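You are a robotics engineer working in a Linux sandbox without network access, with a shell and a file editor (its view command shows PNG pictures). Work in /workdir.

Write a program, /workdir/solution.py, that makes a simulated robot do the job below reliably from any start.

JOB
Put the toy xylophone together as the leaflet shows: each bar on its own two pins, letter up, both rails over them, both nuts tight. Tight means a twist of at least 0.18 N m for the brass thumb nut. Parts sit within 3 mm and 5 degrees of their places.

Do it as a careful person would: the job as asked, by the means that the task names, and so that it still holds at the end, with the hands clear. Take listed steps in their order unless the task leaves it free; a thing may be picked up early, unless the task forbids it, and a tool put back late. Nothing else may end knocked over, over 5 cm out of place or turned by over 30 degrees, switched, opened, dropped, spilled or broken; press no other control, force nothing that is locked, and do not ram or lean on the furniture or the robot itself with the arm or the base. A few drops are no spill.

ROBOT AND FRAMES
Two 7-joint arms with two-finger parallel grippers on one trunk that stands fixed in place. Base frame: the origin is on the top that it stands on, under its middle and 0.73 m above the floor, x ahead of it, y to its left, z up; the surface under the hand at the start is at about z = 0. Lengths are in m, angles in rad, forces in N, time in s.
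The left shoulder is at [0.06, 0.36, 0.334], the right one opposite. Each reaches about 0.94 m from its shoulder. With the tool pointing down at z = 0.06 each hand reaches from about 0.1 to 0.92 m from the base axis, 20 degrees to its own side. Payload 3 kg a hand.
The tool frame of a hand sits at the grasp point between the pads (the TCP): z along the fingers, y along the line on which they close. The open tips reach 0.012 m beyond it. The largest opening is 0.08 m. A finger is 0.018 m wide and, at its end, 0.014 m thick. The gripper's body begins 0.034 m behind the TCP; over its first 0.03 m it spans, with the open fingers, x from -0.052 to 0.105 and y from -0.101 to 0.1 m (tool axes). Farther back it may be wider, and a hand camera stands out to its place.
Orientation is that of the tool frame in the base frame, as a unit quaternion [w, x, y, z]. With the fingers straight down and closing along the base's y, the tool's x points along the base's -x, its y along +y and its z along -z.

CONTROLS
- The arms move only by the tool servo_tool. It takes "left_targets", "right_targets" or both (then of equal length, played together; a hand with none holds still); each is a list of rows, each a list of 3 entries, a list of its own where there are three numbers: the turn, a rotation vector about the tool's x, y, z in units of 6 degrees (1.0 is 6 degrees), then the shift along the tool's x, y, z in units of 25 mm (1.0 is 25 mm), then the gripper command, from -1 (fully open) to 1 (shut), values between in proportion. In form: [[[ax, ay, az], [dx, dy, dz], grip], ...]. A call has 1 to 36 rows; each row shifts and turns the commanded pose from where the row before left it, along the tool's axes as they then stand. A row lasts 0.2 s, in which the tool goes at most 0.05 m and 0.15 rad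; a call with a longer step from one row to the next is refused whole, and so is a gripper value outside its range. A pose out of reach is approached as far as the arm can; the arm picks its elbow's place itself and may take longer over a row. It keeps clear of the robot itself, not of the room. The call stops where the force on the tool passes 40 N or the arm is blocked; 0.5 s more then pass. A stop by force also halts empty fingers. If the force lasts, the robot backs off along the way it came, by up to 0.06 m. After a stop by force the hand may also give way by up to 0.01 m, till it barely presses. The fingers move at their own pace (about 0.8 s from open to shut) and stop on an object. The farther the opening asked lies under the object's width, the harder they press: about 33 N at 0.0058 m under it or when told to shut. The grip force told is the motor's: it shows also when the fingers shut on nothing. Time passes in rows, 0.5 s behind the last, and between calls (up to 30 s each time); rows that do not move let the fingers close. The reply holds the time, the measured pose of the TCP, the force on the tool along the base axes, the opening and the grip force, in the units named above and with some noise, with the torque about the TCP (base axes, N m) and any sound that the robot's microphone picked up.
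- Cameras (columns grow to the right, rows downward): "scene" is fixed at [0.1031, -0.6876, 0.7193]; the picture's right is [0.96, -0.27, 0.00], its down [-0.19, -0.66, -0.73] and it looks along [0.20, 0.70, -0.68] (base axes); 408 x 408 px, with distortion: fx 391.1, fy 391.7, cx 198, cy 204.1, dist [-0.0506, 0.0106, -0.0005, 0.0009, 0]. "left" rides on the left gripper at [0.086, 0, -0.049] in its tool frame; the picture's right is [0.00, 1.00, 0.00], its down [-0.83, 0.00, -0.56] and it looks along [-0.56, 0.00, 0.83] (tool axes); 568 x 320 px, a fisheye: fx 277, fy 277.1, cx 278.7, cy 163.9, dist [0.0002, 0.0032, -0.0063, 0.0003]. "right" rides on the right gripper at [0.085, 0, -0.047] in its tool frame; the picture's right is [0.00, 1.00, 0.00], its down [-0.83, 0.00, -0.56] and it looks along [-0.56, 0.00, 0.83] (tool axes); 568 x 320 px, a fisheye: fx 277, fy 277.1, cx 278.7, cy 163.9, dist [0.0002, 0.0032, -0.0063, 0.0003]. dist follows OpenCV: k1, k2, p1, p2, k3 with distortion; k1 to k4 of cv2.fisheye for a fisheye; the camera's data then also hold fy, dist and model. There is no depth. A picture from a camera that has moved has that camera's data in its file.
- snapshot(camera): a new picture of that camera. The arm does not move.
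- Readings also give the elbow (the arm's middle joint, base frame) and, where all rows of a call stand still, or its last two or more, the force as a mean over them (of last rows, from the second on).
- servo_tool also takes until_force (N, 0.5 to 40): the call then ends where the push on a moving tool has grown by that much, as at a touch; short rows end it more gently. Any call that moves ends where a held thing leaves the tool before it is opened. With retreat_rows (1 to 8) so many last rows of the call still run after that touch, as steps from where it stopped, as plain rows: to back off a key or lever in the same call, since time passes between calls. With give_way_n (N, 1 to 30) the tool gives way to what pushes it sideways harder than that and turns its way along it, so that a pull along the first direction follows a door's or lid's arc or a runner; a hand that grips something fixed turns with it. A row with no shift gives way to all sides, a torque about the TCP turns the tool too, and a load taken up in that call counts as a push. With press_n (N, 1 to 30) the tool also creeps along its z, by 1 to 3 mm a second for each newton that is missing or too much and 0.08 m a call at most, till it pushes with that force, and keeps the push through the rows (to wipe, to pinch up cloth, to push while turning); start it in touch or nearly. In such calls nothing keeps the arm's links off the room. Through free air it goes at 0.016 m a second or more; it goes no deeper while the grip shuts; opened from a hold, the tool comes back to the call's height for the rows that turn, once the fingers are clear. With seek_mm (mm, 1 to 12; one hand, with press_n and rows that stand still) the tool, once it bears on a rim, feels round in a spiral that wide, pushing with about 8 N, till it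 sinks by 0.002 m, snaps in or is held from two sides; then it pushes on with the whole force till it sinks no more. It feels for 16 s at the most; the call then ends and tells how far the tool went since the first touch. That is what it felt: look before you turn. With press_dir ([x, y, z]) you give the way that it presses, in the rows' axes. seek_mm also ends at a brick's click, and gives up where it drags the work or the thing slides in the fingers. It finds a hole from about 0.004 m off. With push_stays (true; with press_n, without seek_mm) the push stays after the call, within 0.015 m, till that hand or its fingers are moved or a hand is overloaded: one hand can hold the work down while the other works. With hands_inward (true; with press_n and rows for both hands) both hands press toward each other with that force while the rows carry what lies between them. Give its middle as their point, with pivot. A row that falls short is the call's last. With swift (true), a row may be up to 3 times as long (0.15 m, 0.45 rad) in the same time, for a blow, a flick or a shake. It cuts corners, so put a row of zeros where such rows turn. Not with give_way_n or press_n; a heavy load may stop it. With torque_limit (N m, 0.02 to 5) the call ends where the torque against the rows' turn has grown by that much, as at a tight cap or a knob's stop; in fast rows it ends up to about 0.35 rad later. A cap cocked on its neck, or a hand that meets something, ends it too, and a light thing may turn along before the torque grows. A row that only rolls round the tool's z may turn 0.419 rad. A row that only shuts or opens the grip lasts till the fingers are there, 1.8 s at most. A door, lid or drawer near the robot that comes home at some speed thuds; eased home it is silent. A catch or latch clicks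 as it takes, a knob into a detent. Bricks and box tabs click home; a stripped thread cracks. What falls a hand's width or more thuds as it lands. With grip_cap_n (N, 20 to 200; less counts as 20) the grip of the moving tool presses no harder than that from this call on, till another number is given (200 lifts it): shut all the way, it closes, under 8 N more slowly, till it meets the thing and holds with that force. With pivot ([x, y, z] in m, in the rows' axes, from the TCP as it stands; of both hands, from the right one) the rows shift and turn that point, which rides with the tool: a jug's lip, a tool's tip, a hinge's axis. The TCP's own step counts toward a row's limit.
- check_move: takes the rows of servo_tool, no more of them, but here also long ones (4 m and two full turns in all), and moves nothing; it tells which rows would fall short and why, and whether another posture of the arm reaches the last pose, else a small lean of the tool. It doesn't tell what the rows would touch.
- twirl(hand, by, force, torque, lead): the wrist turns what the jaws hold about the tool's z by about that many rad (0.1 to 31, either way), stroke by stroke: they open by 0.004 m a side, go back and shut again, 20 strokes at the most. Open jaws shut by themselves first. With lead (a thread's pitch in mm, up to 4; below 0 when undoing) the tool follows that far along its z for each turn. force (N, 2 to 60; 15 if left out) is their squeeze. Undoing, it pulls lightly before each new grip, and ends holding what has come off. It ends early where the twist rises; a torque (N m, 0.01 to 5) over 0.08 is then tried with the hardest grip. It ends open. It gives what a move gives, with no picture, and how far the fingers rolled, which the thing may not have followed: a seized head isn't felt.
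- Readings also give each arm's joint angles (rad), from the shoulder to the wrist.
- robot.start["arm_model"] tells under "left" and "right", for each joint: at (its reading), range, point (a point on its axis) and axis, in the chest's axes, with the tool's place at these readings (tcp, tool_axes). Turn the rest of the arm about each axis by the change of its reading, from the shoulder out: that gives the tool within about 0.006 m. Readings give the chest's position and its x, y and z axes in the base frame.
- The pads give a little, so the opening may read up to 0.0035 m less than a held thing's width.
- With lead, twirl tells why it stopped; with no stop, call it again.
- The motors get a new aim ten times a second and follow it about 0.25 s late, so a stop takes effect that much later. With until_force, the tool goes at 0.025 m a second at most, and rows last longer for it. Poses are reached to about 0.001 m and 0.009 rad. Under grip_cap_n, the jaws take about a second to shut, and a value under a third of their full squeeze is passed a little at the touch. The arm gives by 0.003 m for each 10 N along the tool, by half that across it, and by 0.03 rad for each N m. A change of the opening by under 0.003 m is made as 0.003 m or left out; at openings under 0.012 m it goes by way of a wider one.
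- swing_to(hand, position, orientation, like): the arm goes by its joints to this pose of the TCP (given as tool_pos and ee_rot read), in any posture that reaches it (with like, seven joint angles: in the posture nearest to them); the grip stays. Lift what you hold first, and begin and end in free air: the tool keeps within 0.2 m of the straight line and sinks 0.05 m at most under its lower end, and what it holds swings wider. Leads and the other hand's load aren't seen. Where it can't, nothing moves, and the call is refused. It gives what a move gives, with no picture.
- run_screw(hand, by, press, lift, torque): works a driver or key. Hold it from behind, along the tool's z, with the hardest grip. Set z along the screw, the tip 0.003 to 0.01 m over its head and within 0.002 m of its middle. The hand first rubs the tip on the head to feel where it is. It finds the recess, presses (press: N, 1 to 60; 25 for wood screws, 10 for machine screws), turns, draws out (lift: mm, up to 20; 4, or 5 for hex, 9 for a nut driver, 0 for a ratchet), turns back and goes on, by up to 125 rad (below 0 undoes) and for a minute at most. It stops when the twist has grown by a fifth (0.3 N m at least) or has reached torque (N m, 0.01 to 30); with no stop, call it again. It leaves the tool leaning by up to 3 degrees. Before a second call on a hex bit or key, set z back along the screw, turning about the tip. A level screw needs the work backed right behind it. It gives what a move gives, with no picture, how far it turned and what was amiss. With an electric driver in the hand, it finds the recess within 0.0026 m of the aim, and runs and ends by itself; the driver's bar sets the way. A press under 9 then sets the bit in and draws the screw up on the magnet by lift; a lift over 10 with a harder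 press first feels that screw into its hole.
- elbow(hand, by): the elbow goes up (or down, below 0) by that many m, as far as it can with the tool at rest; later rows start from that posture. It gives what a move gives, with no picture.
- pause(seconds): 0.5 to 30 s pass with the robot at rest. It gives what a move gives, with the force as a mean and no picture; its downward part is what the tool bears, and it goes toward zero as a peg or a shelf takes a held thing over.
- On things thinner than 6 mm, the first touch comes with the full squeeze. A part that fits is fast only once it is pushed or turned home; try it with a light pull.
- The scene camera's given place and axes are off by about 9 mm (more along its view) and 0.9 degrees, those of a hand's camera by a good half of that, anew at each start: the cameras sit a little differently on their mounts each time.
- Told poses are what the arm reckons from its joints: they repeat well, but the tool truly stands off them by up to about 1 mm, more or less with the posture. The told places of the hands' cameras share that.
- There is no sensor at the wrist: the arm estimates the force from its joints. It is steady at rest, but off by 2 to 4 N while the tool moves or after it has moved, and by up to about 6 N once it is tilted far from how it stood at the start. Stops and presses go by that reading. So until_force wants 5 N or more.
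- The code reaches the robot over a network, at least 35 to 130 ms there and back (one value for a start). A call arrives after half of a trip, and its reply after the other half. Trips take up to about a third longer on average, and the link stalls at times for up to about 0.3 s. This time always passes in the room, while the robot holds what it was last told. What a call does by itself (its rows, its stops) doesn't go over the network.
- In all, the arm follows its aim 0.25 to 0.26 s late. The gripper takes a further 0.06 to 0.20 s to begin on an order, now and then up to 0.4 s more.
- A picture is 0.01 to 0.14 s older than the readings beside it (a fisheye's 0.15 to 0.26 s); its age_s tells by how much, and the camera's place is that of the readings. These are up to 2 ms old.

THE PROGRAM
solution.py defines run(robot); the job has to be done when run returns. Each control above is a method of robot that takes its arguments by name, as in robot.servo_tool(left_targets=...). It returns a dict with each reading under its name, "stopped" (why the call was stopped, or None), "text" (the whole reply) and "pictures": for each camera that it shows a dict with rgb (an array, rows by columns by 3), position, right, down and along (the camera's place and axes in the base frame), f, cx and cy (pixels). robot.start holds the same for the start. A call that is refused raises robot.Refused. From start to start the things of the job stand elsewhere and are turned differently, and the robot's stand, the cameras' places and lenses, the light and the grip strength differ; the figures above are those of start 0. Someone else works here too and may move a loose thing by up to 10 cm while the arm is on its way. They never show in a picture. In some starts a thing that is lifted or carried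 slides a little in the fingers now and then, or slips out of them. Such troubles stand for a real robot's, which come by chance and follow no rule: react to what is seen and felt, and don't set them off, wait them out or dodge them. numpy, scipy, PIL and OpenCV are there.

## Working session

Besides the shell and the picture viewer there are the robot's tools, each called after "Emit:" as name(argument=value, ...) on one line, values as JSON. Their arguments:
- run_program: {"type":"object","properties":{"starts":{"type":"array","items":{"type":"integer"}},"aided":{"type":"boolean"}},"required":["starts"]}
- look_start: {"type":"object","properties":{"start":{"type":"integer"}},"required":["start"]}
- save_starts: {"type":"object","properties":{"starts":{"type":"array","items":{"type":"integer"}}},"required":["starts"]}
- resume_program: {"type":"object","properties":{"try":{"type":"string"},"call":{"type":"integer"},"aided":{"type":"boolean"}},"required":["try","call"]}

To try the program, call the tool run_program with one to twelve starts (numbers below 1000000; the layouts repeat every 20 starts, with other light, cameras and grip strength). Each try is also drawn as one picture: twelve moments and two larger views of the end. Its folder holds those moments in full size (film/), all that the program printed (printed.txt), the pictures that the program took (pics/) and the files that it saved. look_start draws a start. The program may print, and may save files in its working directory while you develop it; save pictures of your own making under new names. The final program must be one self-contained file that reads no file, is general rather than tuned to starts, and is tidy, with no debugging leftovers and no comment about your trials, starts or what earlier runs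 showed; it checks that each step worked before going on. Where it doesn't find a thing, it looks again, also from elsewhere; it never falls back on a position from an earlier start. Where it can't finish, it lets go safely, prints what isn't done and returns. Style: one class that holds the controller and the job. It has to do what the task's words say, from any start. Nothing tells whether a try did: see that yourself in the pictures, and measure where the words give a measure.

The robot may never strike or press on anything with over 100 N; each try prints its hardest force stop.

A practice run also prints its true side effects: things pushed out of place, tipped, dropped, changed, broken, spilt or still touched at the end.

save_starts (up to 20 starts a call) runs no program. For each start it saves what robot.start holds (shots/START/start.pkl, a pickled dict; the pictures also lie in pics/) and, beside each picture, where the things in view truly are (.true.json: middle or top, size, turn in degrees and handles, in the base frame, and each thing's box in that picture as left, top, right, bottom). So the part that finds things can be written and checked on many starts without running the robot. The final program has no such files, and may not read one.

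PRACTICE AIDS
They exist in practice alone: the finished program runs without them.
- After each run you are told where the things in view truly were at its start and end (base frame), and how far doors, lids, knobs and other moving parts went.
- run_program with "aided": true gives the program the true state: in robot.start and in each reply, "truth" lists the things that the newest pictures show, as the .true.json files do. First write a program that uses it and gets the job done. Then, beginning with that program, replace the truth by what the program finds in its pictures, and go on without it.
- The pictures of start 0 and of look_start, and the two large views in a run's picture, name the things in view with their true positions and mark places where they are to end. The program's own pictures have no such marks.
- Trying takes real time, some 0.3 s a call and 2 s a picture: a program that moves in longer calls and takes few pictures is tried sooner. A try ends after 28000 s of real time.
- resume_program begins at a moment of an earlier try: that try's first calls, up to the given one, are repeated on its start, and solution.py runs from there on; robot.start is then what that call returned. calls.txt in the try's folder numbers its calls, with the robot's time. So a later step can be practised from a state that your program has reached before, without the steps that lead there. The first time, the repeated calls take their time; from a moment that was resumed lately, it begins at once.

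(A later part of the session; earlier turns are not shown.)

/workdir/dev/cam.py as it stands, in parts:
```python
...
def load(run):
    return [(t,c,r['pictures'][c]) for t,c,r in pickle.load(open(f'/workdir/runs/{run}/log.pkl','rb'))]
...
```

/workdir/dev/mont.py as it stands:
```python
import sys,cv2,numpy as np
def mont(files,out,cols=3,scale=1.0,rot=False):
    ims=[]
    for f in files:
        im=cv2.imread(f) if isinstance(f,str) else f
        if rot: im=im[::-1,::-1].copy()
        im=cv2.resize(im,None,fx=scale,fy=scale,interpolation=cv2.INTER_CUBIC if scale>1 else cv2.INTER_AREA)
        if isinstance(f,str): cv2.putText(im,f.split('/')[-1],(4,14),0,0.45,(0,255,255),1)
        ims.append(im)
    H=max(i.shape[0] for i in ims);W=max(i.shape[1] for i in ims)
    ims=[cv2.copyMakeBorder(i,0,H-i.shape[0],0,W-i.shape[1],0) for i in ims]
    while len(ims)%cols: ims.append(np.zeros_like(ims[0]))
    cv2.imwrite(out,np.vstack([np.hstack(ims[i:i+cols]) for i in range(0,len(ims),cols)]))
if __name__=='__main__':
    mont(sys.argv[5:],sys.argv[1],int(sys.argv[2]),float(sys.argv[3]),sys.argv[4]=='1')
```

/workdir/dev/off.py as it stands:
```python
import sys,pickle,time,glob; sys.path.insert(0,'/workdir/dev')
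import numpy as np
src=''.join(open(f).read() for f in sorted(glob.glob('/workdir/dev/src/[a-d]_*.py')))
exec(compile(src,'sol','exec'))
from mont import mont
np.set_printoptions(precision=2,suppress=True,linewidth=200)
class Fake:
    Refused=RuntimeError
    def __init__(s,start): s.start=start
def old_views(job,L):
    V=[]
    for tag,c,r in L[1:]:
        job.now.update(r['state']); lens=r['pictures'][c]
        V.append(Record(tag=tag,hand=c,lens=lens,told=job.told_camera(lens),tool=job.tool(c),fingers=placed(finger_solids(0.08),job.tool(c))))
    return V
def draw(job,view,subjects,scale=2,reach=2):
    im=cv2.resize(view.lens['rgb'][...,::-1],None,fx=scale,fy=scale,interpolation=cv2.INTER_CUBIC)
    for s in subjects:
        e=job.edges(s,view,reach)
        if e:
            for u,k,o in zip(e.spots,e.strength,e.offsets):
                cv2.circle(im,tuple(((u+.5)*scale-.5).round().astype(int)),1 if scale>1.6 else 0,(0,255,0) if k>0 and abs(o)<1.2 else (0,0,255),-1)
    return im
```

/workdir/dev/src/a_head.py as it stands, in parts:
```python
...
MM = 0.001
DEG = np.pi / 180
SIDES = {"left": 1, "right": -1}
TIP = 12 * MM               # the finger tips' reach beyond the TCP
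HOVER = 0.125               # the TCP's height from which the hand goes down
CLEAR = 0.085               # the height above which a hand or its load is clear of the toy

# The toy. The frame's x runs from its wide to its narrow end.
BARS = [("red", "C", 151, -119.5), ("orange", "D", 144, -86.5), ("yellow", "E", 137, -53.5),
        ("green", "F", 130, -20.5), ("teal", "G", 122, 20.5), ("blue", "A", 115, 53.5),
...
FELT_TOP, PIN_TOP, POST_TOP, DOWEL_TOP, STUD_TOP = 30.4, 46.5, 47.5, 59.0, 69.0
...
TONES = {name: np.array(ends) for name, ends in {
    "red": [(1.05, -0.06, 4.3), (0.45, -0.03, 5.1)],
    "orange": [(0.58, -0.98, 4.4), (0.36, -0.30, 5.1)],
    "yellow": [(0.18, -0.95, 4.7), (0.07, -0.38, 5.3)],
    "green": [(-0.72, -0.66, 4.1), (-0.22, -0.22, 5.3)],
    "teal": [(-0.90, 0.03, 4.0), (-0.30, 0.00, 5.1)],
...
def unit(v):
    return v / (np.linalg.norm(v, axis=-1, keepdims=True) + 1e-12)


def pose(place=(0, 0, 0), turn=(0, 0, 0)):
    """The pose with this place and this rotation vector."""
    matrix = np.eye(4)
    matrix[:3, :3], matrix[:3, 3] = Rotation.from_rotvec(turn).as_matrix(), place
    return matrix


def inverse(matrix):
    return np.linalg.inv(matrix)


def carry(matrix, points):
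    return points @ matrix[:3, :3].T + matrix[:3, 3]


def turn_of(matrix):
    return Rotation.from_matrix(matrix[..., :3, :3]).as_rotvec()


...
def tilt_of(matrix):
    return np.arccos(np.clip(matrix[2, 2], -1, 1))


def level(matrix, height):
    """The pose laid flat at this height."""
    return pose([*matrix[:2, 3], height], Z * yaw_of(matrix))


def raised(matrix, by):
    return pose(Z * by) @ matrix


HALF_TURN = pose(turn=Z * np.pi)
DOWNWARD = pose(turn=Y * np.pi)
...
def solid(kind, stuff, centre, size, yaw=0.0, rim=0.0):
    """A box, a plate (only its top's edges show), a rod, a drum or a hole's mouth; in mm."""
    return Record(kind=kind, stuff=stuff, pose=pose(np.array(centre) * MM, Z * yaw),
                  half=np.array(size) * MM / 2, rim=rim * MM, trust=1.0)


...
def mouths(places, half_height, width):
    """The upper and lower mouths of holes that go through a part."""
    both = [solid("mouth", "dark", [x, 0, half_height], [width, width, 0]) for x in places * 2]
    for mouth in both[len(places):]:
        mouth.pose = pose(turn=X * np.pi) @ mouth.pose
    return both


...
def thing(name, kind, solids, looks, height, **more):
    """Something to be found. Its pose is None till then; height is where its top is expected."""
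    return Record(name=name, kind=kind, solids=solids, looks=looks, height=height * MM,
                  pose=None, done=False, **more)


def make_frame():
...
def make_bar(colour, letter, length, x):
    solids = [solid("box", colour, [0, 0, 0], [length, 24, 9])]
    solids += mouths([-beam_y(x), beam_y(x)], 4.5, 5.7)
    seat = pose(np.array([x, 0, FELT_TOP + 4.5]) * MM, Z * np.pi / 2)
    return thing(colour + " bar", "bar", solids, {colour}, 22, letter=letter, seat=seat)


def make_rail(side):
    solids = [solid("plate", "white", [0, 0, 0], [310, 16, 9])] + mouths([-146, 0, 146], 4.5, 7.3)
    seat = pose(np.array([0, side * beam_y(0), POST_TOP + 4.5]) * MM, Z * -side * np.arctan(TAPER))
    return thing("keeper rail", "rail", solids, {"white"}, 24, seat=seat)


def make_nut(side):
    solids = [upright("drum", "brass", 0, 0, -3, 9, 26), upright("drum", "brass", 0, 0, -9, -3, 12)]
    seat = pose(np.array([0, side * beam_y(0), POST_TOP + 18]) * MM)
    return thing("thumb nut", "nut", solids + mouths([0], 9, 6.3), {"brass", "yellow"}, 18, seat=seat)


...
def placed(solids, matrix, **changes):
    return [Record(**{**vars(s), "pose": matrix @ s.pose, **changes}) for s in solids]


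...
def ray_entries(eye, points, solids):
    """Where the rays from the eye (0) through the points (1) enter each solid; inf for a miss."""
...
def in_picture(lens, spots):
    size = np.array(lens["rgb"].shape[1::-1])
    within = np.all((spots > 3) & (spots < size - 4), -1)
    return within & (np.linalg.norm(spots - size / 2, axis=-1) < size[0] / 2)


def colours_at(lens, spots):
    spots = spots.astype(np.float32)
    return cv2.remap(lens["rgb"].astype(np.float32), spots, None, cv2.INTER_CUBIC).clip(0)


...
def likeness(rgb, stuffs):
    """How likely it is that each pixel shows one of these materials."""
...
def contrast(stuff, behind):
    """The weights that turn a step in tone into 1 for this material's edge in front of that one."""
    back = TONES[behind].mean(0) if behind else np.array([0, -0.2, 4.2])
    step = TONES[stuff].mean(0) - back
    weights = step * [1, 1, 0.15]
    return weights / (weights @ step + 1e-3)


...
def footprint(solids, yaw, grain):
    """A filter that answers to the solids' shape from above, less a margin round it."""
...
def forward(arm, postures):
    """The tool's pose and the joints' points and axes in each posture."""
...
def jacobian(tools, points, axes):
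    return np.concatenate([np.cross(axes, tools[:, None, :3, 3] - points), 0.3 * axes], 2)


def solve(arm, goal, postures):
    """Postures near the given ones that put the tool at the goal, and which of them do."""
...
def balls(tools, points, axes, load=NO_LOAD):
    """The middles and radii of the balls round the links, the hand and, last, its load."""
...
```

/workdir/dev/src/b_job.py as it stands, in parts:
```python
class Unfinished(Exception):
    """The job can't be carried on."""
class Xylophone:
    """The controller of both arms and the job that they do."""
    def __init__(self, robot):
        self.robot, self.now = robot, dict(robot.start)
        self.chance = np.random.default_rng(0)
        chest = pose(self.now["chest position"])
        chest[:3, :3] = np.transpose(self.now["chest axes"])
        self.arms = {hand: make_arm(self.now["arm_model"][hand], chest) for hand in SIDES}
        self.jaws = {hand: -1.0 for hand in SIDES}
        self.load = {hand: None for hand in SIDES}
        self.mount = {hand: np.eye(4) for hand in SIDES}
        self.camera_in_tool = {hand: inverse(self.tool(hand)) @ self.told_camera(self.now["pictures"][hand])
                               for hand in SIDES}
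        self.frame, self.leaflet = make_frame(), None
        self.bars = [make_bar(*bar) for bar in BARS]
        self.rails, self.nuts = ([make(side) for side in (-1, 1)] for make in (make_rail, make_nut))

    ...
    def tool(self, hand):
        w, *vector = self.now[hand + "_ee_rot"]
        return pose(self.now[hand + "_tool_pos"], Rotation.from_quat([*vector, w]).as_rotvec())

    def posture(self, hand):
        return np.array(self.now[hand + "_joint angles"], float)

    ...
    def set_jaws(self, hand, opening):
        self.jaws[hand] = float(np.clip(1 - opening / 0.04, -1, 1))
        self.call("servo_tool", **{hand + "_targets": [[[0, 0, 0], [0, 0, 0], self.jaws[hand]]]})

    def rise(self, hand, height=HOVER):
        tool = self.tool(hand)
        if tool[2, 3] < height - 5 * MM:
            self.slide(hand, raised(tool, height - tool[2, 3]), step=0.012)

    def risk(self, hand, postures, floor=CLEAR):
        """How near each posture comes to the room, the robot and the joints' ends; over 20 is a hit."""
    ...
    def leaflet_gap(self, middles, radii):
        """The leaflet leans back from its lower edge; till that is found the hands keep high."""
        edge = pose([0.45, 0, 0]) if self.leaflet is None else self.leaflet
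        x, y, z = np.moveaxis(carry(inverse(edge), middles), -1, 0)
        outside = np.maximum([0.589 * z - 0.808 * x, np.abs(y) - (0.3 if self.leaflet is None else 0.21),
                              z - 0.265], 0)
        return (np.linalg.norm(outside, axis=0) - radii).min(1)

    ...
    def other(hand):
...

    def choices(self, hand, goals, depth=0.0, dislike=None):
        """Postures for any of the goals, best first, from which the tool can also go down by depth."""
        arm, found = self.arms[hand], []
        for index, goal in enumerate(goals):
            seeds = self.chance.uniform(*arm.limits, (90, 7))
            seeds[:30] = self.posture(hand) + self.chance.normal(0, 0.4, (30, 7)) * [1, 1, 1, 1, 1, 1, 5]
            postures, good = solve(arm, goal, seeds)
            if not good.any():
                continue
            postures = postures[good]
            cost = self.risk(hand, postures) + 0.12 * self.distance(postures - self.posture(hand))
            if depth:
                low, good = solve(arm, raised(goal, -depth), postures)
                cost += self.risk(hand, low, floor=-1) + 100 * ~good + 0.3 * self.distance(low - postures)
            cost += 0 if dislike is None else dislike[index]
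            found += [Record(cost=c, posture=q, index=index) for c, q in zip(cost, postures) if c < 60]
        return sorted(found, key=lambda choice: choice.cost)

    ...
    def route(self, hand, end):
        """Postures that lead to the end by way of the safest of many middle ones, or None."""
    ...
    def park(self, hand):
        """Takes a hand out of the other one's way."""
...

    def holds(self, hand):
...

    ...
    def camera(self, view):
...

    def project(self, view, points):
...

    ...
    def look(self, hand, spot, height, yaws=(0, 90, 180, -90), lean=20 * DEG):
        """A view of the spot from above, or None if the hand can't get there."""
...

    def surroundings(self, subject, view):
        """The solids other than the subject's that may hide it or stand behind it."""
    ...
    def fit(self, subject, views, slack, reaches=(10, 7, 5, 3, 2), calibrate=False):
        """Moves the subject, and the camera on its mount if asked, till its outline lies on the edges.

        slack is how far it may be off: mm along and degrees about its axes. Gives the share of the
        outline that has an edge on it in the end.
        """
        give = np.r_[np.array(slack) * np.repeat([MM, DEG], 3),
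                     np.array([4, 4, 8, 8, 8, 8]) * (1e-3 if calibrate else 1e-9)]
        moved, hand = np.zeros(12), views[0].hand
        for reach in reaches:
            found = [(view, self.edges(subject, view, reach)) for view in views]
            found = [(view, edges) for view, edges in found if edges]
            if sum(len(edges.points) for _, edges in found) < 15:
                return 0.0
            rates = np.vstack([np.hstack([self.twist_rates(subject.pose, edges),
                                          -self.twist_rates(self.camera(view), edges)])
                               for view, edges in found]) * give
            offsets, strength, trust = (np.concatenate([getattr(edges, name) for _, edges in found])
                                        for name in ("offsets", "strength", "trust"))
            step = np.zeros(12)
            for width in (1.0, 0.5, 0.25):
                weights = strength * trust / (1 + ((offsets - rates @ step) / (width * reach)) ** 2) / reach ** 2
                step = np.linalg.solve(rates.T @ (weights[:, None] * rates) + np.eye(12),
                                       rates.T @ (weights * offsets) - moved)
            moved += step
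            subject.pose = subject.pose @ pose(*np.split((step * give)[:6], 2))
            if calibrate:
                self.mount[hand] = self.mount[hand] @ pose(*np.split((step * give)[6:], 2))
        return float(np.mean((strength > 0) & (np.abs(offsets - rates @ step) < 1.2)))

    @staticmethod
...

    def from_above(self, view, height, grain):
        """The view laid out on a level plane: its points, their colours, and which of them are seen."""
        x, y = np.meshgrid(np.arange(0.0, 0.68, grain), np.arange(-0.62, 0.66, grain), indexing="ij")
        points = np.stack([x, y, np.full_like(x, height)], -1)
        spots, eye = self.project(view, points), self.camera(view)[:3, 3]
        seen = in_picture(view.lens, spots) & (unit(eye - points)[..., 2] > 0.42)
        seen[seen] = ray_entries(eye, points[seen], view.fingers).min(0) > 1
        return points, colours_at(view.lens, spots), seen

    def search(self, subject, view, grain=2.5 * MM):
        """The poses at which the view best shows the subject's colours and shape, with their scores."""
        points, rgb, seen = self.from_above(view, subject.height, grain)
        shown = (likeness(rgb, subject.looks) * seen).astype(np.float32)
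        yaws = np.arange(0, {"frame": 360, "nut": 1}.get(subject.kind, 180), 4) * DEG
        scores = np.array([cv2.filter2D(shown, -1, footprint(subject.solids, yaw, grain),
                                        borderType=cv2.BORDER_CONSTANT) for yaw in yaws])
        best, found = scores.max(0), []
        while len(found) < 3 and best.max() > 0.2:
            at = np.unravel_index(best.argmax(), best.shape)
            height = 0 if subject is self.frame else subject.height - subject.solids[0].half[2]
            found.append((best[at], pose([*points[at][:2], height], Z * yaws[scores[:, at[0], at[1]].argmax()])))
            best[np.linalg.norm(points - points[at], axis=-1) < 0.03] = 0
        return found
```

View /tmp/a.png

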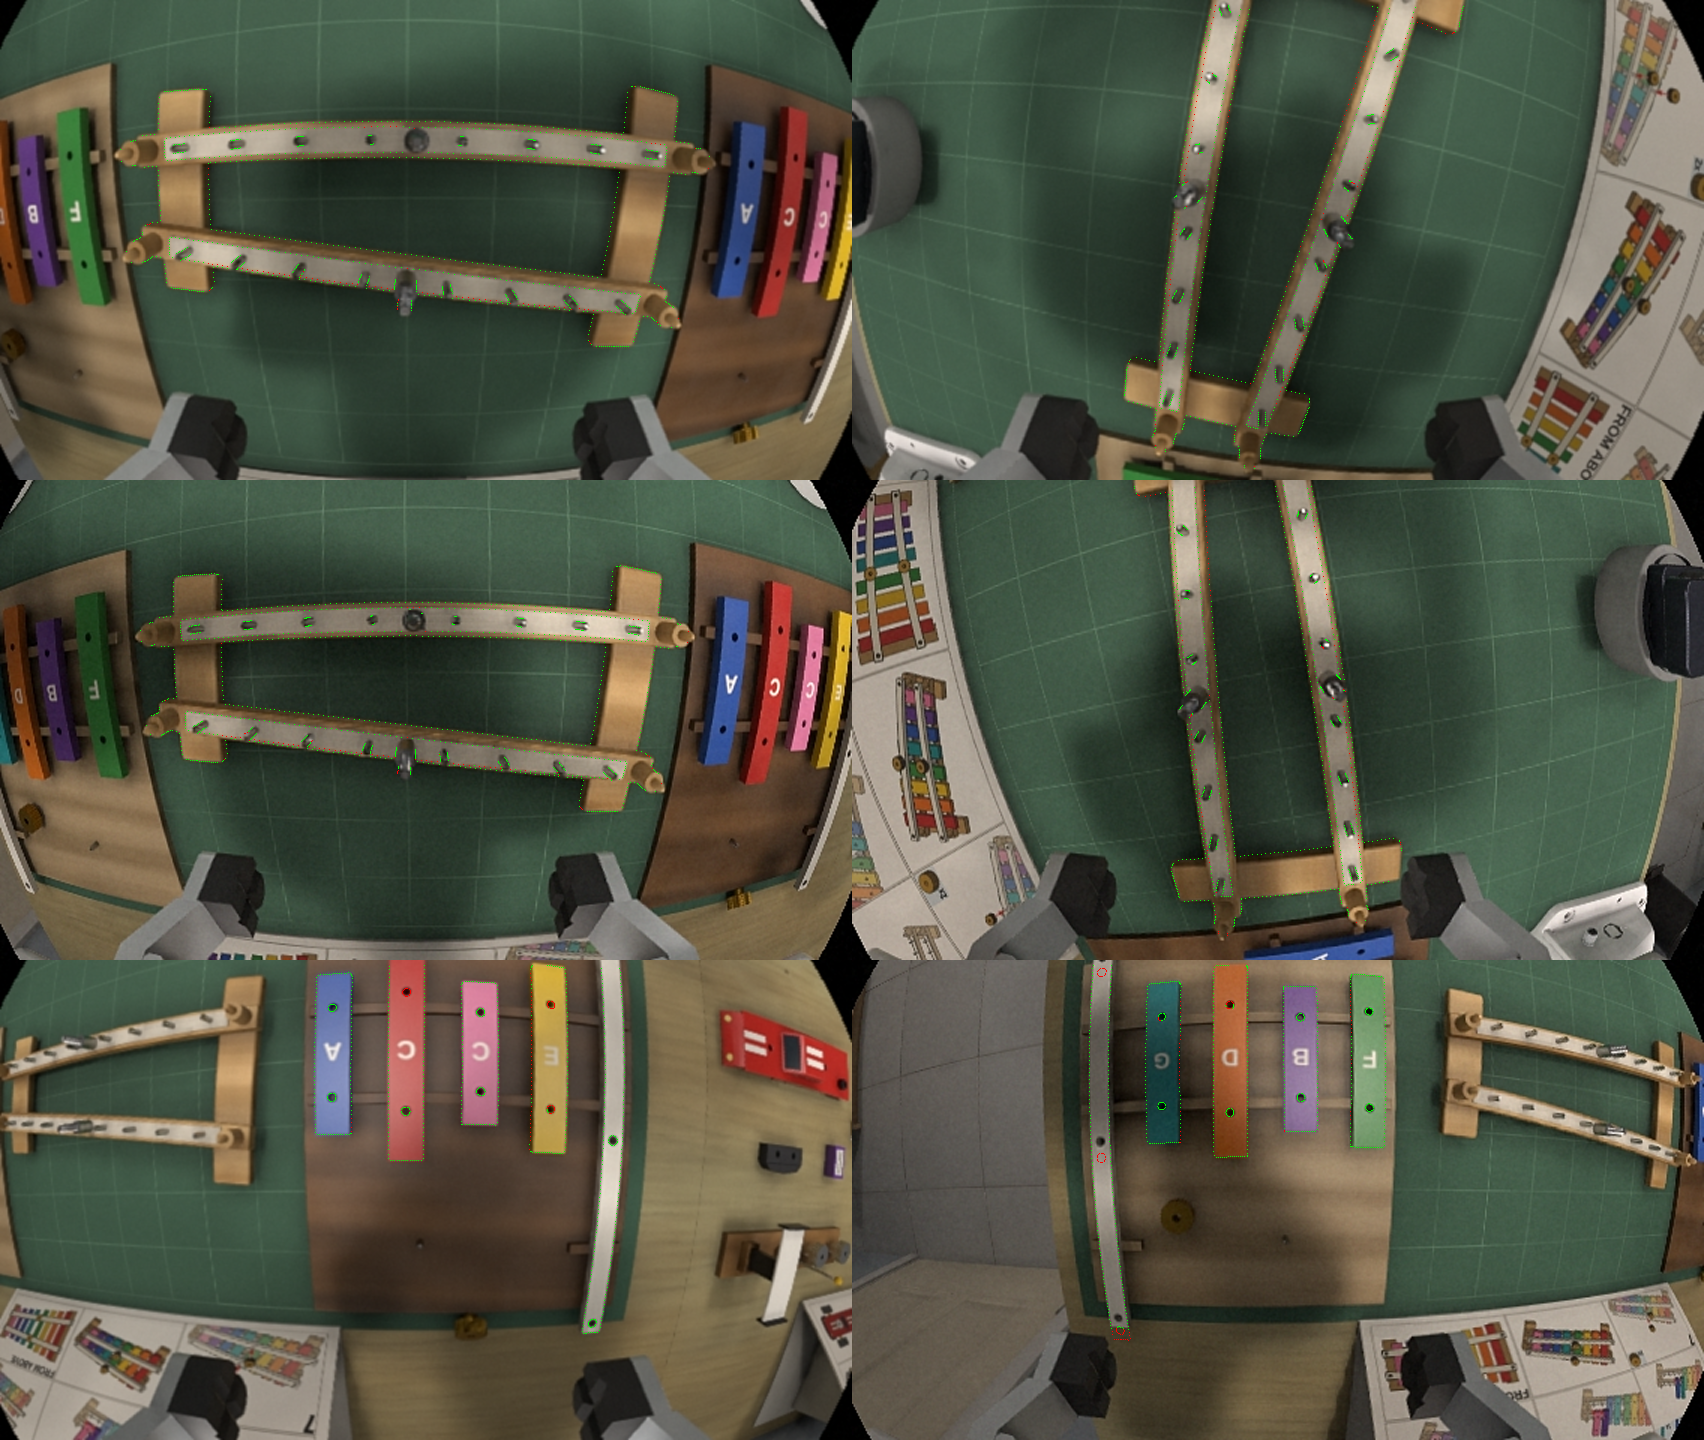

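```bash
cd /workdir/dev/src; python3 - <<'E'
s=open('a_head.py').read()
s=s.replace('''    back = TONES[behind]''','''    if stuff == "dark":
        return -Z
    back = TONES[behind]''')
s=s.replace('''    return thing("keeper rail", "rail", solids, {"white"}, 24, seat=seat)''','''    return thing("keeper rail", "rail", solids, {"white", "steel"}, 25, seat=seat, entry=STUD_TOP - POST_TOP)''')
s=s.replace('''    return thing(colour + " bar", "bar", solids, {colour}, 22, letter=letter, seat=seat)''','''    return thing(colour + " bar", "bar", solids, {colour}, 25, seat=seat, entry=PIN_TOP - FELT_TOP,
                 letter=letter)''')
s=s.replace('''    return thing("thumb nut", "nut", solids + mouths([0], 9, 6.3), {"brass", "yellow"}, 18, seat=seat)
''','''    return thing("thumb nut", "nut", solids + mouths([0], 9, 6.3), {"brass", "yellow"}, 18, seat=seat,
                 entry=STUD_TOP - POST_TOP - 9)


def make_leaflet():
    """The leaflet's lower margin; its x points away from the robot."""
    return thing("leaflet", "leaflet", [solid("plate", "white", [12, 0, 0], [24, 420, 0])], {"white", "steel"}, 0)
''')
open('a_head.py','w').write(s)
s=open('b_job.py').read()
s=s.replace("self.frame, self.leaflet = make_frame(), None","self.frame, self.leaflet = make_frame(), make_leaflet()")
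s=s.replace('''        edge = pose([0.45, 0, 0]) if self.leaflet is None else self.leaflet
''','''        edge, half = (pose([0.45, 0, 0]), 0.3) if self.leaflet.pose is None else (self.leaflet.pose, 0.215)
''').replace('''[0.589 * z - 0.808 * x, np.abs(y) - (0.3 if self.leaflet is None else 0.21),
                              z - 0.265], 0)''','''[0.589 * z - 0.808 * x, np.abs(y) - half, z - 0.265], 0)''')
s=s.replace('''        return float(np.mean((strength > 0) & (np.abs(offsets - rates @ step) < 1.2)))
''','''        matched = (strength > 0) & (np.abs(offsets - rates @ step) < 1.5)
        telling = trust[:, None] * unit(rates[:, :3] / give[:3])[:, :2] ** 4
        return float(np.min(matched @ telling / (telling.sum(0) + 1)))
''').replace('''Gives the share of the
        outline that has an edge on it in the end.''','''Gives the share of the
        outline that has an edge on it in the end, lengthwise or crosswise, whichever is less.''')
i=s.index('    def from_above')
s=s[:i]+'''    def search(self, subject, view, grain=2.5 * MM):
        """Level poses at which the view shows the subject's colours and shape, the likeliest first."""
        x, y = np.meshgrid(np.arange(0.0, 0.68, grain), np.arange(-0.62, 0.66, grain), indexing="ij")
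        points = np.stack([x, y, np.full_like(x, subject.height)], -1)
        spots, eye = self.project(view, points), self.camera(view)[:3, 3]
        seen = in_picture(view.lens, spots) & (unit(eye - points)[..., 2] > 0.42)
        for shape in self.surroundings(subject, view):
            if shape.kind != "rod" and (shape.stuff in subject.looks or shape.pose[2, 3] > CLEAR):
                wider = Record(**{**vars(shape), "half": shape.half + 2 * MM})
                seen[seen] = np.isinf(ray_entries(eye, points[seen], [wider])[0])
        shown = ((likeness(colours_at(view.lens, spots), subject.looks) - 0.4) * seen).astype(np.float32)
        first, last = {"frame": (0, 360), "leaflet": (-24, 25), "nut": (0, 1)}.get(subject.kind, (0, 180))
        yaws = np.arange(first, last, 3) * DEG
        scores = np.array([cv2.filter2D(shown, -1, footprint(subject.solids, yaw, grain),
                                        borderType=cv2.BORDER_CONSTANT) for yaw in yaws])
        best, found = scores.max(0), []
        height = 0 if subject is self.frame else subject.height - subject.solids[0].half[2]
        while len(found) < 8 and best.max() > 0.2:
            row, column = np.unravel_index(best.argmax(), best.shape)
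            yaw = yaws[scores[:, row, column].argmax()]
            found.append(Record(score=best.max(), pose=pose([x[row, 0], y[0, column], height], Z * yaw)))
            best[np.linalg.norm(points - points[row, column], axis=-1) < 0.014] = 0
        return found

'''
open('b_job.py','w').write(s)
E
cat > c_job.py <<'E'
    def spot(self, subject, view):
        """Searches the view for the subject and takes its pose from there; False if it isn't in it."""
        before, best = subject.pose, Record(support=0.5, pose=None)
        for guess in self.search(subject, view):
            subject.pose = guess.pose
            if subject.kind == "nut":
                support = guess.score
            else:
                support = self.fit(subject, [view], (8, 8, 10, 1, 1, 3), (8, 6, 4, 3, 2))
            if support > best.support:
                best = Record(support=support, pose=subject.pose)
            if support > 0.75:
                break
        subject.pose = before if best.pose is None else best.pose
        return best.pose is not None

    def hand_for(self, place):
        """The hand that is to go there, with the other one out of its way."""
        busy = [hand for hand in SIDES if self.load[hand]]
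        hand = busy[0] if busy else "left" if place[1] > 0 else "right"
        self.park(self.other(hand))
        return hand

    def locate(self, subject):
        """Looks for the subject where it was last seen and then all over the table."""
        spots = [np.array([x, y, 0.02]) for x, y in LOOKOUTS]
        if subject.pose is not None:
            last = np.array([*subject.pose[:2, 3], 0.02])
            spots = [last] + sorted(spots, key=lambda spot: np.linalg.norm(spot - last))
        for yaws in ((0, 180), (90, -90)):
            for spot in spots:
                view = self.look(self.hand_for(spot), spot, 0.32, yaws)
                if view and self.spot(subject, view):
                    return view
        raise Unfinished(f"the {subject.name} is nowhere to be seen")

    def calibrate(self, hand):
        """Finds how the hand's camera sits on its mount, from views of the frame from all round."""
        self.park(self.other(hand))
        for _ in range(3):
            views, frame = [], level(self.frame.pose, 0)
            for yaw, along, lean in ((0, 0.05, 25), (90, -0.05, 8), (180, 0.05, 8), (-90, -0.05, 25)):
                spot = carry(frame, np.array([along, 0, 0.03]))
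                views.append(self.look(hand, spot, 0.19, (yaw - 15, yaw + 15), lean * DEG))
            views, self.frame.pose, self.mount[hand] = [view for view in views if view], frame, np.eye(4)
            if len(views) > 2 and self.fit(self.frame, views, (8, 8, 0.1, 0.03, 0.03, 3),
                                           (18, 15, 12, 10, 7, 5, 4, 3, 3), calibrate=True) > 0.6:
                return
            self.mount[hand] = np.eye(4)
            self.locate(self.frame)
        raise Unfinished(f"the {hand} camera's pictures don't agree with the frame")

    def survey(self, parts):
        """Looks over both sides of the table for the parts; those of one name go one to a side."""
        for hand, side in SIDES.items():
            spot = np.array([0.33, side * 0.3, 0.02])
            view, names = self.look(self.hand_for(spot), spot, 0.36, (0, 180)), set()
            for part in parts:
                if view and part.pose is None and part.name not in names and self.spot(part, view):
                    names.add(part.name)

    def find_leaflet(self, view):
        guesses = [guess for guess in self.search(self.leaflet, view) if guess.pose[0, 3] > 0.4]
        if guesses:
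            self.leaflet.pose = guesses[0].pose

    def follow_frame(self, view):
        """Measures the frame in the view; False if it isn't about where it was."""
        before = self.frame.pose = level(self.frame.pose, 0)
        if self.fit(self.frame, [view], (3, 3, 1, 0.3, 0.3, 1), (12, 8, 5, 3, 2)) > 0.45:
            return True
        self.frame.pose = before
        return False

    def follow(self, part, view, slack=(5, 5, 3, 2, 2, 3)):
        """Measures a part in the view; False if it isn't about where it was."""
        before = part.pose
        if self.fit(part, [view], slack, (16, 12, 8, 5, 3, 2)) > 0.5:
            return True
        part.pose = before
        return False

    def follow_load(self, hand, view):
        """Measures how the hand holds its load."""
        part = self.load[hand]
        part.pose = view.tool @ part.in_hand
        if not self.follow(part, view, (5, 1.5, 2, 1, 4, 1)):
            return False
        part.in_hand = inverse(view.tool) @ part.pose
        return True

    # ------------------------------------------------------------ bars and rails

    def pick(self, part):
        """Takes a bar or rail from above by its sides; gives the hand that holds it, or None."""
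        if part.pose is None:
            self.locate(part)
        hand, width = self.hand_for(part.pose[:3, 3]), 2 * part.solids[0].half[1]
        beside = 22 * MM if part.kind == "rail" else 0
        grips = [flip @ pose([beside, 0, 4.5 * MM + TIP - BITE]) @ DOWNWARD for flip in (np.eye(4), HALF_TURN)]
        self.set_jaws(hand, width + 14 * MM)
        flat = level(part.pose, part.pose[2, 3])
        depth = HOVER - (flat @ grips[0])[2, 3]
        index = self.travel(hand, [raised(flat @ grip, depth) for grip in grips], depth)
        if index is None:
            raise Unfinished(f"the {part.name} is out of reach")
        for gap in (0.035, 0.0):
            if not self.follow(part, self.snap(hand)):
                self.locate(part)
                return None
            lying = part.pose if tilt_of(part.pose) > 4 * DEG else level(part.pose, part.pose[2, 3])
            goal = raised(lying @ grips[index], gap)
            if not self.slide(hand, goal, **({"step": 0.012} if gap else GENTLY)):
                self.rise(hand)
                return None
        self.load[hand], part.in_hand = part, inverse(grips[index])
        self.set_jaws(hand, 0)
        if self.holds(hand):
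            self.rise(hand)
        if self.holds(hand):
            return hand
        self.let_go(hand)
        return None

    def let_go(self, hand):
        part, self.load[hand] = self.load[hand], None
        self.set_jaws(hand, 2 * part.solids[0].half[1] + 7 * MM)
        self.rise(hand)

    def line_up(self, hand, part):
        """Brings the load just over its pins; gives the tool's pose that would seat it, or None."""
        seats = [part.seat, part.seat @ HALF_TURN]
        goals = [level(self.frame.pose, 0) @ seat @ inverse(part.in_hand) for seat in seats]
        depth = HOVER - goals[0][2, 3]
        index = self.travel(hand, [raised(goal, depth) for goal in goals], depth, (0, part.kind == "bar"))
        if index is None:
            return None
        for gap in (20, 7, 2.5):
            view = self.snap(hand)
            if not self.holds(hand) or not self.follow_load(hand, view):
                return None
            if not self.follow_frame(view):
                self.locate(self.frame)
                return None
            goal = self.frame.pose @ seats[index] @ inverse(part.in_hand)
            if not self.slide(hand, raised(goal, (part.entry + gap) * MM), step=0.008):
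                return None
        return goal

    def place(self, hand, part):
        """Threads a bar or rail on its pins and lets go of it there."""
        for _ in range(6):
            goal = self.line_up(hand, part)
            if not self.holds(hand):
                break
            if goal is not None:
                short = BITE + 1.5 * MM if part.kind == "bar" else 1 * MM
                self.slide(hand, raised(goal, short), step=0.002, until_force=7)
                if self.tool(hand)[2, 3] - goal[2, 3] < short + 3 * MM:
                    break
            self.rise(hand)
        else:
            raise Unfinished(f"the {part.name} won't go on its pins")
        part.pose = self.tool(hand) @ part.in_hand
        self.let_go(hand)

    def is_seated(self, hand, part):
        view = self.snap(hand)
        if not self.follow_frame(view):
            return False
        seat = self.frame.pose @ part.seat
        part.pose = seat
        if not self.follow(part, view):
            return False
        off = inverse(seat) @ part.pose
        return np.abs(off[:3, 3]).max() < 2.5 * MM and np.linalg.norm(turn_of(off)) < 3 * DEG

    def put_on(self, part):
        for _ in range(8):
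            hand = self.pick(part)
            if hand:
                self.place(hand, part)
                if self.is_seated(hand, part):
                    lying = level(inverse(self.frame.pose) @ part.pose, part.seat[2, 3])
                    self.frame.solids += placed(part.solids[:1], lying, trust=0.25)
                    self.frame.looks |= part.looks
                    part.done = True
                    return
        raise Unfinished(f"the {part.name} won't stay on its pins")

    def set_up(self):
        view = self.locate(self.frame)
        self.find_leaflet(view)
        for hand in SIDES:
            self.calibrate(hand)

    def assemble(self):
        self.set_up()
        for parts in (self.bars, self.rails):
            self.survey(parts)
            for part in parts:
                self.put_on(part)

E
python3 - <<'E'
s=open('/workdir/dev/src/a_head.py').read()
s=s.replace('''
# The toy.''','''BITE = 6.5 * MM             # how far down a bar's or rail's sides the finger tips go
GENTLY = {"step": 0.004, "until_force": 8}
LOOKOUTS = [(0.36, 0.01), (0.33, 0.3), (0.33, -0.3), (0.2, -0.1), (0.2, 0.1), (0.46, 0.25), (0.46, -0.25),
            (0.33, 0.45), (0.33, -0.45)]

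# The toy.''')
open('/workdir/dev/src/a_head.py','w').write(s)
E
cat > /workdir/dev/wrap.py <<'E'


# ---- dev harness
import pickle as _pk, functools as _ft, traceback as _tb, time as _tm
np.set_printoptions(precision=1,suppress=True,linewidth=220)
_out=None
def log(*a):
    global _out
    if _out is None: _out=open('out.txt','w')
    print(*a,file=_out,flush=True)
def _p(T): return None if T is None else f'{T[:3,3]*1000} r{turn_of(T)/DEG}'
class Dev(Xylophone):
    def __init__(s,robot):
        super().__init__(robot); s.views=[]; s.fits=[]; s.n=0; s.depth=0; s.truth={}
    def call(s,control,**a):
        s.n+=1
        try: ok=super().call(control,**a)
        except Exception as e: log('  '*s.depth,'REFUSED',control,str(e)[:200]); raise
        if not ok: log('  '*s.depth,'STOP',control,s.now['stopped'])
        for k in list(s.now):
            if 'reach' in k or 'sound' in k or 'heard' in k: log('  '*s.depth,'NOTE',k,s.now.pop(k))
        return ok
    def snap(s,hand):
        v=super().snap(hand); s.n+=1; v.id=len(s.views); v.n=s.n; v.opening=s.now[hand+'_opening']; v.q=s.posture(hand); s.views.append(v); return v
    def fit(s,subject,views,slack,reaches=(10,7,5,3,2),calibrate=False):
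        before=subject.pose; part=s.load[views[0].hand]
        rec=dict(name=subject.name,before=before,views=[v.id for v in views],slack=slack,reaches=reaches,mount=dict(s.mount),frame=s.frame.pose,solids=list(s.frame.solids),load=part and (part.name,part.in_hand))
        a=super().fit(subject,views,slack,reaches,calibrate); rec.update(after=subject.pose,support=a); s.fits.append(rec)
        log('  '*s.depth,f'fit#{len(s.fits)-1} v{views[0].id}',subject.name,f'{a:.2f}',_p(subject.pose),'d',_p(inverse(before)@subject.pose), ('mount '+_p(s.mount[views[0].hand])) if calibrate else '')
        return a
    def slide(s,hand,goal,step=0.02,**feel):
        ok=super().slide(hand,goal,step,**feel); t=s.tool(hand)
        log('  '*s.depth,'slide',ok,goal[:3,3]*1000,'err',(t[:3,3]-goal[:3,3])*1000,np.round(turn_of(t@inverse(goal))/DEG,2).tolist(),'F',s.now[hand+'_wrist_force'],'op',s.now[hand+'_opening'],'q',s.posture(hand))
        return ok
    def travel(s,hand,goals,depth=0.0,dislike=None):
        n=s.n; t=_tm.process_time(); i=super().travel(hand,goals,depth,dislike)
        log('  '*s.depth,'travel',hand,i,s.tool(hand)[:3,3]*1000,'q',s.posture(hand),'risk',s.risk(hand,s.posture(hand)[None]),'calls',s.n-n,f'cpu {_tm.process_time()-t:.1f}')
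        return i
    def save(s):
        _pk.dump(dict(views=s.views,fits=s.fits,start=s.robot.start,mount=s.mount),open('log.pkl','wb'))
def _traced(name):
    f=getattr(Xylophone,name)
    def g(s,*a,**k):
        log('  '*s.depth+f'>{name}',*[getattr(x,'name',x if isinstance(x,str) else '') for x in a],f't={s.now["time"]} n={s.n}'); s.depth+=1
        try: r=f(s,*a,**k)
        finally: s.depth-=1
        if r is None or isinstance(r,(bool,str,np.bool_)): log('  '*s.depth+f'<{name}',r)
        return r
    setattr(Dev,name,g)
for _n in 'locate calibrate survey pick place line_up is_seated put_on fasten pick_nut measure_nut stand_up screw_on turn_over inspect'.split():
    if hasattr(Xylophone,_n): _traced(_n)
def run(robot):
    job=Dev(robot)
    try: main(job)
    except Exception: log(_tb.format_exc()); print(_tb.format_exc()[-600:])
    finally: job.save()
    print('done:',[p.name.split()[0] for p in job.bars+job.rails+job.nuts if p.done],'t',job.now['time'],'calls',job.n,'pics',len(job.views),'cpu',round(_tm.process_time()))
E
cat > /workdir/dev/mk.sh <<'E'
#!/bin/bash
# usage: mk.sh main_file   (dev build)
cd /workdir/dev; cat src/[a-d]_*.py wrap.py $1 > ../solution.py; python3 -m py_compile ../solution.py
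E
chmod +x /workdir/dev/mk.sh; cd /workdir/dev; cat > m1.py <<'E'
def main(job):
    job.assemble()
    log('leaflet',_p(job.leaflet.pose))
E
./mk.sh m1.py
cat > t2.py <<'E'
from off import *
S=pickle.load(open('/workdir/shots/1/start.pkl','rb')); job=Xylophone(Fake(S))
for hand,p in(('left',[0.235,0.225,HOVER]),('left',[0.235,0.36,HOVER]),('left',[0.29,0.36,HOVER]),('right',[0.23,-0.3,HOVER]),('right',[0.104,-0.041,HOVER])):
    t=time.time(); g=pose(p)@DOWNWARD
    if p[0]<0.2: g=g@pose(turn=Z*np.pi/2)
    c=job.choices(hand,[g,g@HALF_TURN],0.095); t1=time.time()
    for x in c[:24:8]: print(hand,p,x.index,round(x.cost,2),x.posture)
    r=job.route(hand,c[0].posture); print(len(c),t1-t,time.time()-t1,np.array(r))
E
python3 t2.py
```

```text
left [0.235, 0.225, 0.125] 1 4.67 [ 2.25  0.18 -1.74  2.77 -2.71 -0.44  0.11]
3 0.054380178451538086 0.13255834579467773 [[ 0.85  0.16 -0.2   2.01 -0.5   0.84  0.5 ]
 [ 1.24  0.19 -0.5   2.06 -0.99  0.63  0.44]
 [ 1.74  0.19 -1.12  2.41 -1.85  0.1   0.27]
 [ 2.25  0.18 -1.74  2.77 -2.71 -0.44  0.11]]
left [0.235, 0.36, 0.125] 1 6.55 [-0.95 -0.2   0.79  2.91 -2.77 -0.4  -0.51]
2 0.054430246353149414 0.11620974540710449 [[ 0.11 -0.03  0.33  2.28 -0.9   0.59  0.32]
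 [-0.42 -0.12  0.56  2.59 -1.84  0.09 -0.09]
 [-0.95 -0.2   0.79  2.91 -2.77 -0.4  -0.51]]
left [0.29, 0.36, 0.125] 1 5.16 [ 1.46  0.13 -1.57  2.73 -2.82 -0.44 -0.4 ]
2 0.047547340393066406 0.11759328842163086 [[ 0.76  0.05 -0.25  2.08 -0.73  0.78  0.32]
 [ 1.07 -0.03 -0.59  2.2  -1.44  0.52  0.08]
 [ 1.27  0.05 -1.08  2.46 -2.13  0.04 -0.16]
 [ 1.46  0.13 -1.57  2.73 -2.82 -0.44 -0.4 ]]
right [0.23, -0.3, 0.125] 1 7.04 [-1.56  0.29  2.13  2.92  2.55 -0.44  1.14]
3 0.057816267013549805 0.11492300033569336 [[-0.5  -0.08  0.66  2.43  0.72  0.73  0.23]
 [-0.72  0.18  1.31  2.43  1.44  0.41  0.74]
 [-1.14  0.23  1.72  2.68  1.99 -0.02  0.94]
 [-1.56  0.29  2.13  2.92  2.55 -0.44  1.14]]
right [0.104, -0.041, 0.125] 0 2.93 [-0.5   1.08  1.62  2.85 -1.37  1.11 -2.4 ]
right [0.104, -0.041, 0.125] 1 4.38 [ 1.02 -0.22  0.49  2.96  0.28  0.38 -0.32]
right [0.104, -0.041, 0.125] 1 4.52 [ 0.66 -0.29  0.94  2.94  0.58  0.44 -0.53]
64 0.07030487060546875 0.11687278747558594 [[-0.28  0.05  0.7   2.35 -0.31  0.93 -1.09]
 [-0.27  0.44  1.4   2.27 -0.61  0.82 -1.91]
 [-0.5   1.08  1.62  2.85 -1.37  1.11 -2.4 ]]
```

```bash
cd /workdir/dev; cat > t3.py <<'E'
from off import *
S=pickle.load(open('/workdir/shots/1/start.pkl','rb')); job=Xylophone(Fake(S))
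for hand,p in(('left',[0.235,0.225,HOVER]),('left',[0.235,0.36,HOVER]),('left',[0.29,0.36,HOVER])):
  for flip in(np.eye(4),HALF_TURN):
    g=pose(p)@DOWNWARD@flip; arm=job.arms[hand]
    q,ok=solve(arm,g,job.chance.uniform(*arm.limits,(3000,7))); q=q[ok]
    if not len(q): print(p,'none'); continue
    r=job.risk(hand,q); low,g2=solve(arm,raised(g,-0.095),q); r2=job.risk(hand,low,-1)
    print(p,ok.mean(),(r<60).mean(),g2.mean())
    for i in np.argsort(r+r2+100*~g2)[:40:10]:
        T,P,A=forward(arm,q[i:i+1]); m,rad=balls(T,P,A)
        print('   ',q[i],round(r[i],2),round(r2[i],2),low[i],'sv',np.linalg.svd(jacobian(T,P,A),compute_uv=False)[0,-1].round(3),'elbow',P[0,3],'wrist',P[0,4])
E
python3 t3.py
```

```text
[0.235, 0.225, 0.125] 0.024666666666666667 1.0 0.5945945945945946
    [-0.91  0.26  1.76  2.79  2.55 -0.47 -1.74] 2.0 1.33 [ 0.84  0.26  0.16  2.87  2.07 -0.05 -1.07] sv 0.038 elbow [0.16 0.36 0.64] wrist [0.25 0.14 0.33]
    [-0.97  0.13  1.73  2.76  2.82 -0.43 -2.08] 3.22 1.28 [ 0.8   0.26  0.19  2.85  2.11 -0.06 -1.12] sv 0.02 elbow [0.14 0.34 0.65] wrist [0.28 0.15 0.33]
    [ 2.19  0.35 -1.77  2.82 -2.39 -0.51 -3.41] 2.55 2.47 [ 0.62  0.29 -0.24  2.81 -2.29 -0.09 -3.61] sv 0.051 elbow [0.07 0.24 0.64] wrist [0.32 0.25 0.33]
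    [ 2.28  0.13 -1.73  2.76 -2.82 -0.43 -2.89] 3.24 2.47 [ 0.62  0.29 -0.24  2.81 -2.29 -0.09 -3.61] sv 0.02 elbow [0.1  0.29 0.65] wrist [0.32 0.2  0.33]
[0.235, 0.225, 0.125] 0.031 1.0 0.6236559139784946
    [ 2.22  0.26 -1.76  2.79 -2.56 -0.47 -0.08] 1.97 1.3 [ 0.47  0.26 -0.16  2.87 -2.07 -0.05 -0.76] sv 0.038 elbow [0.09 0.26 0.64] wrist [0.32 0.23 0.33]
    [-0.9   0.28  1.76  2.8   2.52 -0.48  1.44] 1.98 2.33 [ 0.79  0.26  0.19  2.85  2.12 -0.06  2.01] sv 0.04 elbow [0.17 0.37 0.64] wrist [0.25 0.14 0.33]
    [ 2.28  0.13 -1.73  2.76 -2.82 -0.43  0.25] 3.19 1.24 [ 0.51  0.26 -0.19  2.85 -2.11 -0.06 -0.71] sv 0.02 elbow [0.1  0.29 0.65] wrist [0.32 0.2  0.33]
    [-0.97  0.13  1.74  2.76  2.82 -0.43  1.06] 3.18 2.18 [ 0.78  0.27  0.2   2.85  2.13 -0.06  1.99] sv 0.02 elbow [0.14 0.34 0.65] wrist [0.28 0.15 0.33]
[0.235, 0.36, 0.125] 0.035333333333333335 1.0 0.24528301886792453
    [ 1.06 -0.23 -0.87  2.92  2.69 -0.41 -2.52] 5.72 3.91 [ 0.24  0.25  0.02  2.89  2.58 -0.01 -2.32] sv 0.043 elbow [0.1  0.41 0.65] wrist [0.31 0.31 0.33]
    [ 1.22 -0.3  -0.97  2.94  2.53 -0.45 -2.31] 6.03 4.55 [ 0.86  0.23 -0.39  2.99  2.19  0.11 -1.71] sv 0.049 elbow [0.11 0.43 0.65] wrist [0.29 0.29 0.33]
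    [-1.93  0.3   2.17  2.94  2.54 -0.44 -2.32] 6.01 5.47 [-2.31 -0.23  2.77  2.99  2.2   0.1  -1.73] sv 0.048 elbow [0.11 0.43 0.65] wrist [0.29 0.3  0.33]
    [ 1.36 -0.41 -1.06  2.98  2.34 -0.51 -2.07] 6.99 2.88 [ 1.46  0.31 -0.86  3.    2.03  0.26 -1.42] sv 0.06 elbow [0.11 0.46 0.64] wrist [0.28 0.28 0.33]
[0.235, 0.36, 0.125] 0.03233333333333333 1.0 0.44329896907216493
    [-1.07 -0.24  0.88  2.92 -2.68 -0.42 -0.63] 3.19 1.47 [-0.26  0.25 -0.02  2.89 -2.56 -0.01 -0.87] sv 0.044 elbow [0.1  0.31 0.65] wrist [0.31 0.41 0.33]
    [-1.17 -0.28  0.94  2.93 -2.59 -0.43 -0.76] 3.32 1.82 [-0.62  0.23  0.2   2.96 -2.28  0.06 -1.28] sv 0.046 elbow [0.11 0.3  0.65] wrist [0.3  0.42 0.33]
    [ 0.87 -0.18 -0.73  2.9   2.82 -0.4   0.44] 3.64 2.48 [ 0.11  0.26  0.04  2.85  2.82 -0.04  0.47] sv 0.043 elbow [0.1  0.39 0.66] wrist [0.31 0.32 0.33]
    [-2.09  0.23  2.28  2.92  2.7  -0.41  0.61] 3.2 3.57 [-2.38 -0.23  2.82  2.98  2.22  0.09  1.37] sv 0.043 elbow [0.1  0.41 0.65] wrist [0.31 0.31 0.33]
[0.29, 0.36, 0.125] 0.018 1.0 0.42592592592592593
    [-1.48  0.25  1.67  2.76  2.57 -0.47 -2.44] 2.03 1.41 [ 0.06  0.27  0.26  2.84  2.03 -0.08 -1.71] sv 0.037 elbow [0.15 0.42 0.64] wrist [0.36 0.3  0.33]
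    [-1.46  0.13  1.57  2.73  2.82 -0.43 -2.74] 3.23 1.26 [ 0.01  0.29  0.3   2.82  2.13 -0.1  -1.84] sv 0.021 elbow [0.15 0.39 0.65] wrist [0.37 0.33 0.33]
    [ 1.46  0.13 -1.57  2.73 -2.82 -0.44 -3.54] 4.06 3.17 [ 0.03  0.33 -0.15  2.69 -2.79 -0.14 -3.61] sv 0.021 elbow [0.15 0.33 0.65] wrist [0.37 0.39 0.33]
    [ 1.66 -0.35 -1.44  2.79  2.4  -0.52 -2.23] 2.27 3.87 [ 2.82 -0.3  -2.82  2.76  2.45 -0.12 -2.24] sv 0.051 elbow [0.15 0.45 0.64] wrist [0.34 0.29 0.33]
[0.29, 0.36, 0.125] 0.028333333333333332 1.0 0.5764705882352941
    [-1.48  0.25  1.67  2.76  2.58 -0.47  0.7 ] 1.87 1.29 [ 0.06  0.27  0.26  2.84  2.03 -0.08  1.43] sv 0.037 elbow [0.15 0.42 0.64] wrist [0.36 0.3  0.33]
    [ 1.47  0.37 -1.71  2.8  -2.35 -0.54 -0.96] 2.27 1.36 [-0.11  0.26 -0.23  2.86 -1.98 -0.06 -1.5 ] sv 0.055 elbow [0.15 0.26 0.63] wrist [0.34 0.43 0.33]
    [ 1.46  0.13 -1.57  2.73 -2.82 -0.44 -0.4 ] 3.06 1.11 [-0.01  0.29 -0.3   2.82 -2.13 -0.1  -1.31] sv 0.021 elbow [0.15 0.33 0.65] wrist [0.37 0.39 0.33]
    [-1.46  0.13  1.57  2.73  2.82 -0.44  0.4 ] 3.06 1.11 [ 0.01  0.29  0.3   2.82  2.13 -0.1   1.31] sv 0.021 elbow [0.15 0.39 0.65] wrist [0.37 0.33 0.33]
```

```bash
cd /workdir/dev; sed -i 's/^HOVER = 0.125 /HOVER = 0.115 /; s/^CLEAR = 0.085 /CLEAR = 0.078 /' src/a_head.py; sed -i 's/self.chance.uniform(\*arm.limits, (90, 7))/self.chance.uniform(*arm.limits, (600, 7))/; s/seeds\[:30\] = self.posture(hand) + self.chance.normal(0, 0.4, (30, 7))/seeds[:100] = self.posture(hand) + self.chance.normal(0, 0.4, (100, 7))/' src/b_job.py; python3 t2.py | grep -v '^ '; ./mk.sh m1.py
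```

```text
left [0.235, 0.225, 0.115] 1 3.86 [ 2.1   0.26 -1.65  2.8  -2.5  -0.44 -0.15]
left [0.235, 0.225, 0.115] 0 4.69 [-0.78  0.42  1.71  2.86  2.22 -0.54 -1.36]
left [0.235, 0.225, 0.115] 1 5.48 [-0.71  0.12  1.47  2.75  2.82 -0.39  1.06]
21 0.1788644790649414 0.12137007713317871 [[ 0.8   0.17 -0.21  1.99 -0.62  0.85  0.25]
left [0.235, 0.36, 0.115] 1 5.99 [ 1.25 -0.24 -1.03  2.93  2.58 -0.39  0.77]
left [0.235, 0.36, 0.115] 0 11.28 [ 1.29 -0.26 -1.05  2.94  2.53 -0.4  -2.31]
10 0.17880535125732422 0.10206770896911621 [[ 0.61 -0.17 -0.21  2.21  0.81  0.76  0.63]
left [0.29, 0.36, 0.115] 1 3.7 [ 1.37  0.28 -1.58  2.78 -2.46 -0.46 -0.84]
left [0.29, 0.36, 0.115] 0 4.43 [-1.27  0.16  1.41  2.73  2.74 -0.41 -2.64]
15 0.1765275001525879 0.10138797760009766 [[ 0.98  0.02 -0.42  2.26 -1.07  0.52 -0.11]
right [0.23, -0.3, 0.115] 1 5.16 [ 1.57 -0.19 -1.04  2.9   2.68 -0.38  0.97]
right [0.23, -0.3, 0.115] 0 9.93 [-0.96 -0.23  1.08  2.92 -2.59 -0.39 -3.55]
9 0.1775667667388916 0.10154294967651367 [[ 0.54 -0.39 -0.34  2.49  1.02  0.64  0.32]
right [0.104, -0.041, 0.115] 1 2.74 [-0.47  1.17  1.56  2.84 -1.45  1.18  0.77]
right [0.104, -0.041, 0.115] 0 2.8 [-0.48  0.98  1.58  2.85 -1.36  1.01 -2.4 ]
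right [0.104, -0.041, 0.115] 0 2.91 [-0.48  0.83  1.61  2.85 -1.29  0.88 -2.43]
356 0.25040388107299805 0.10656356811523438 [[-0.47 -0.04  0.75  2.39 -0.24  1.13 -0.09]
```

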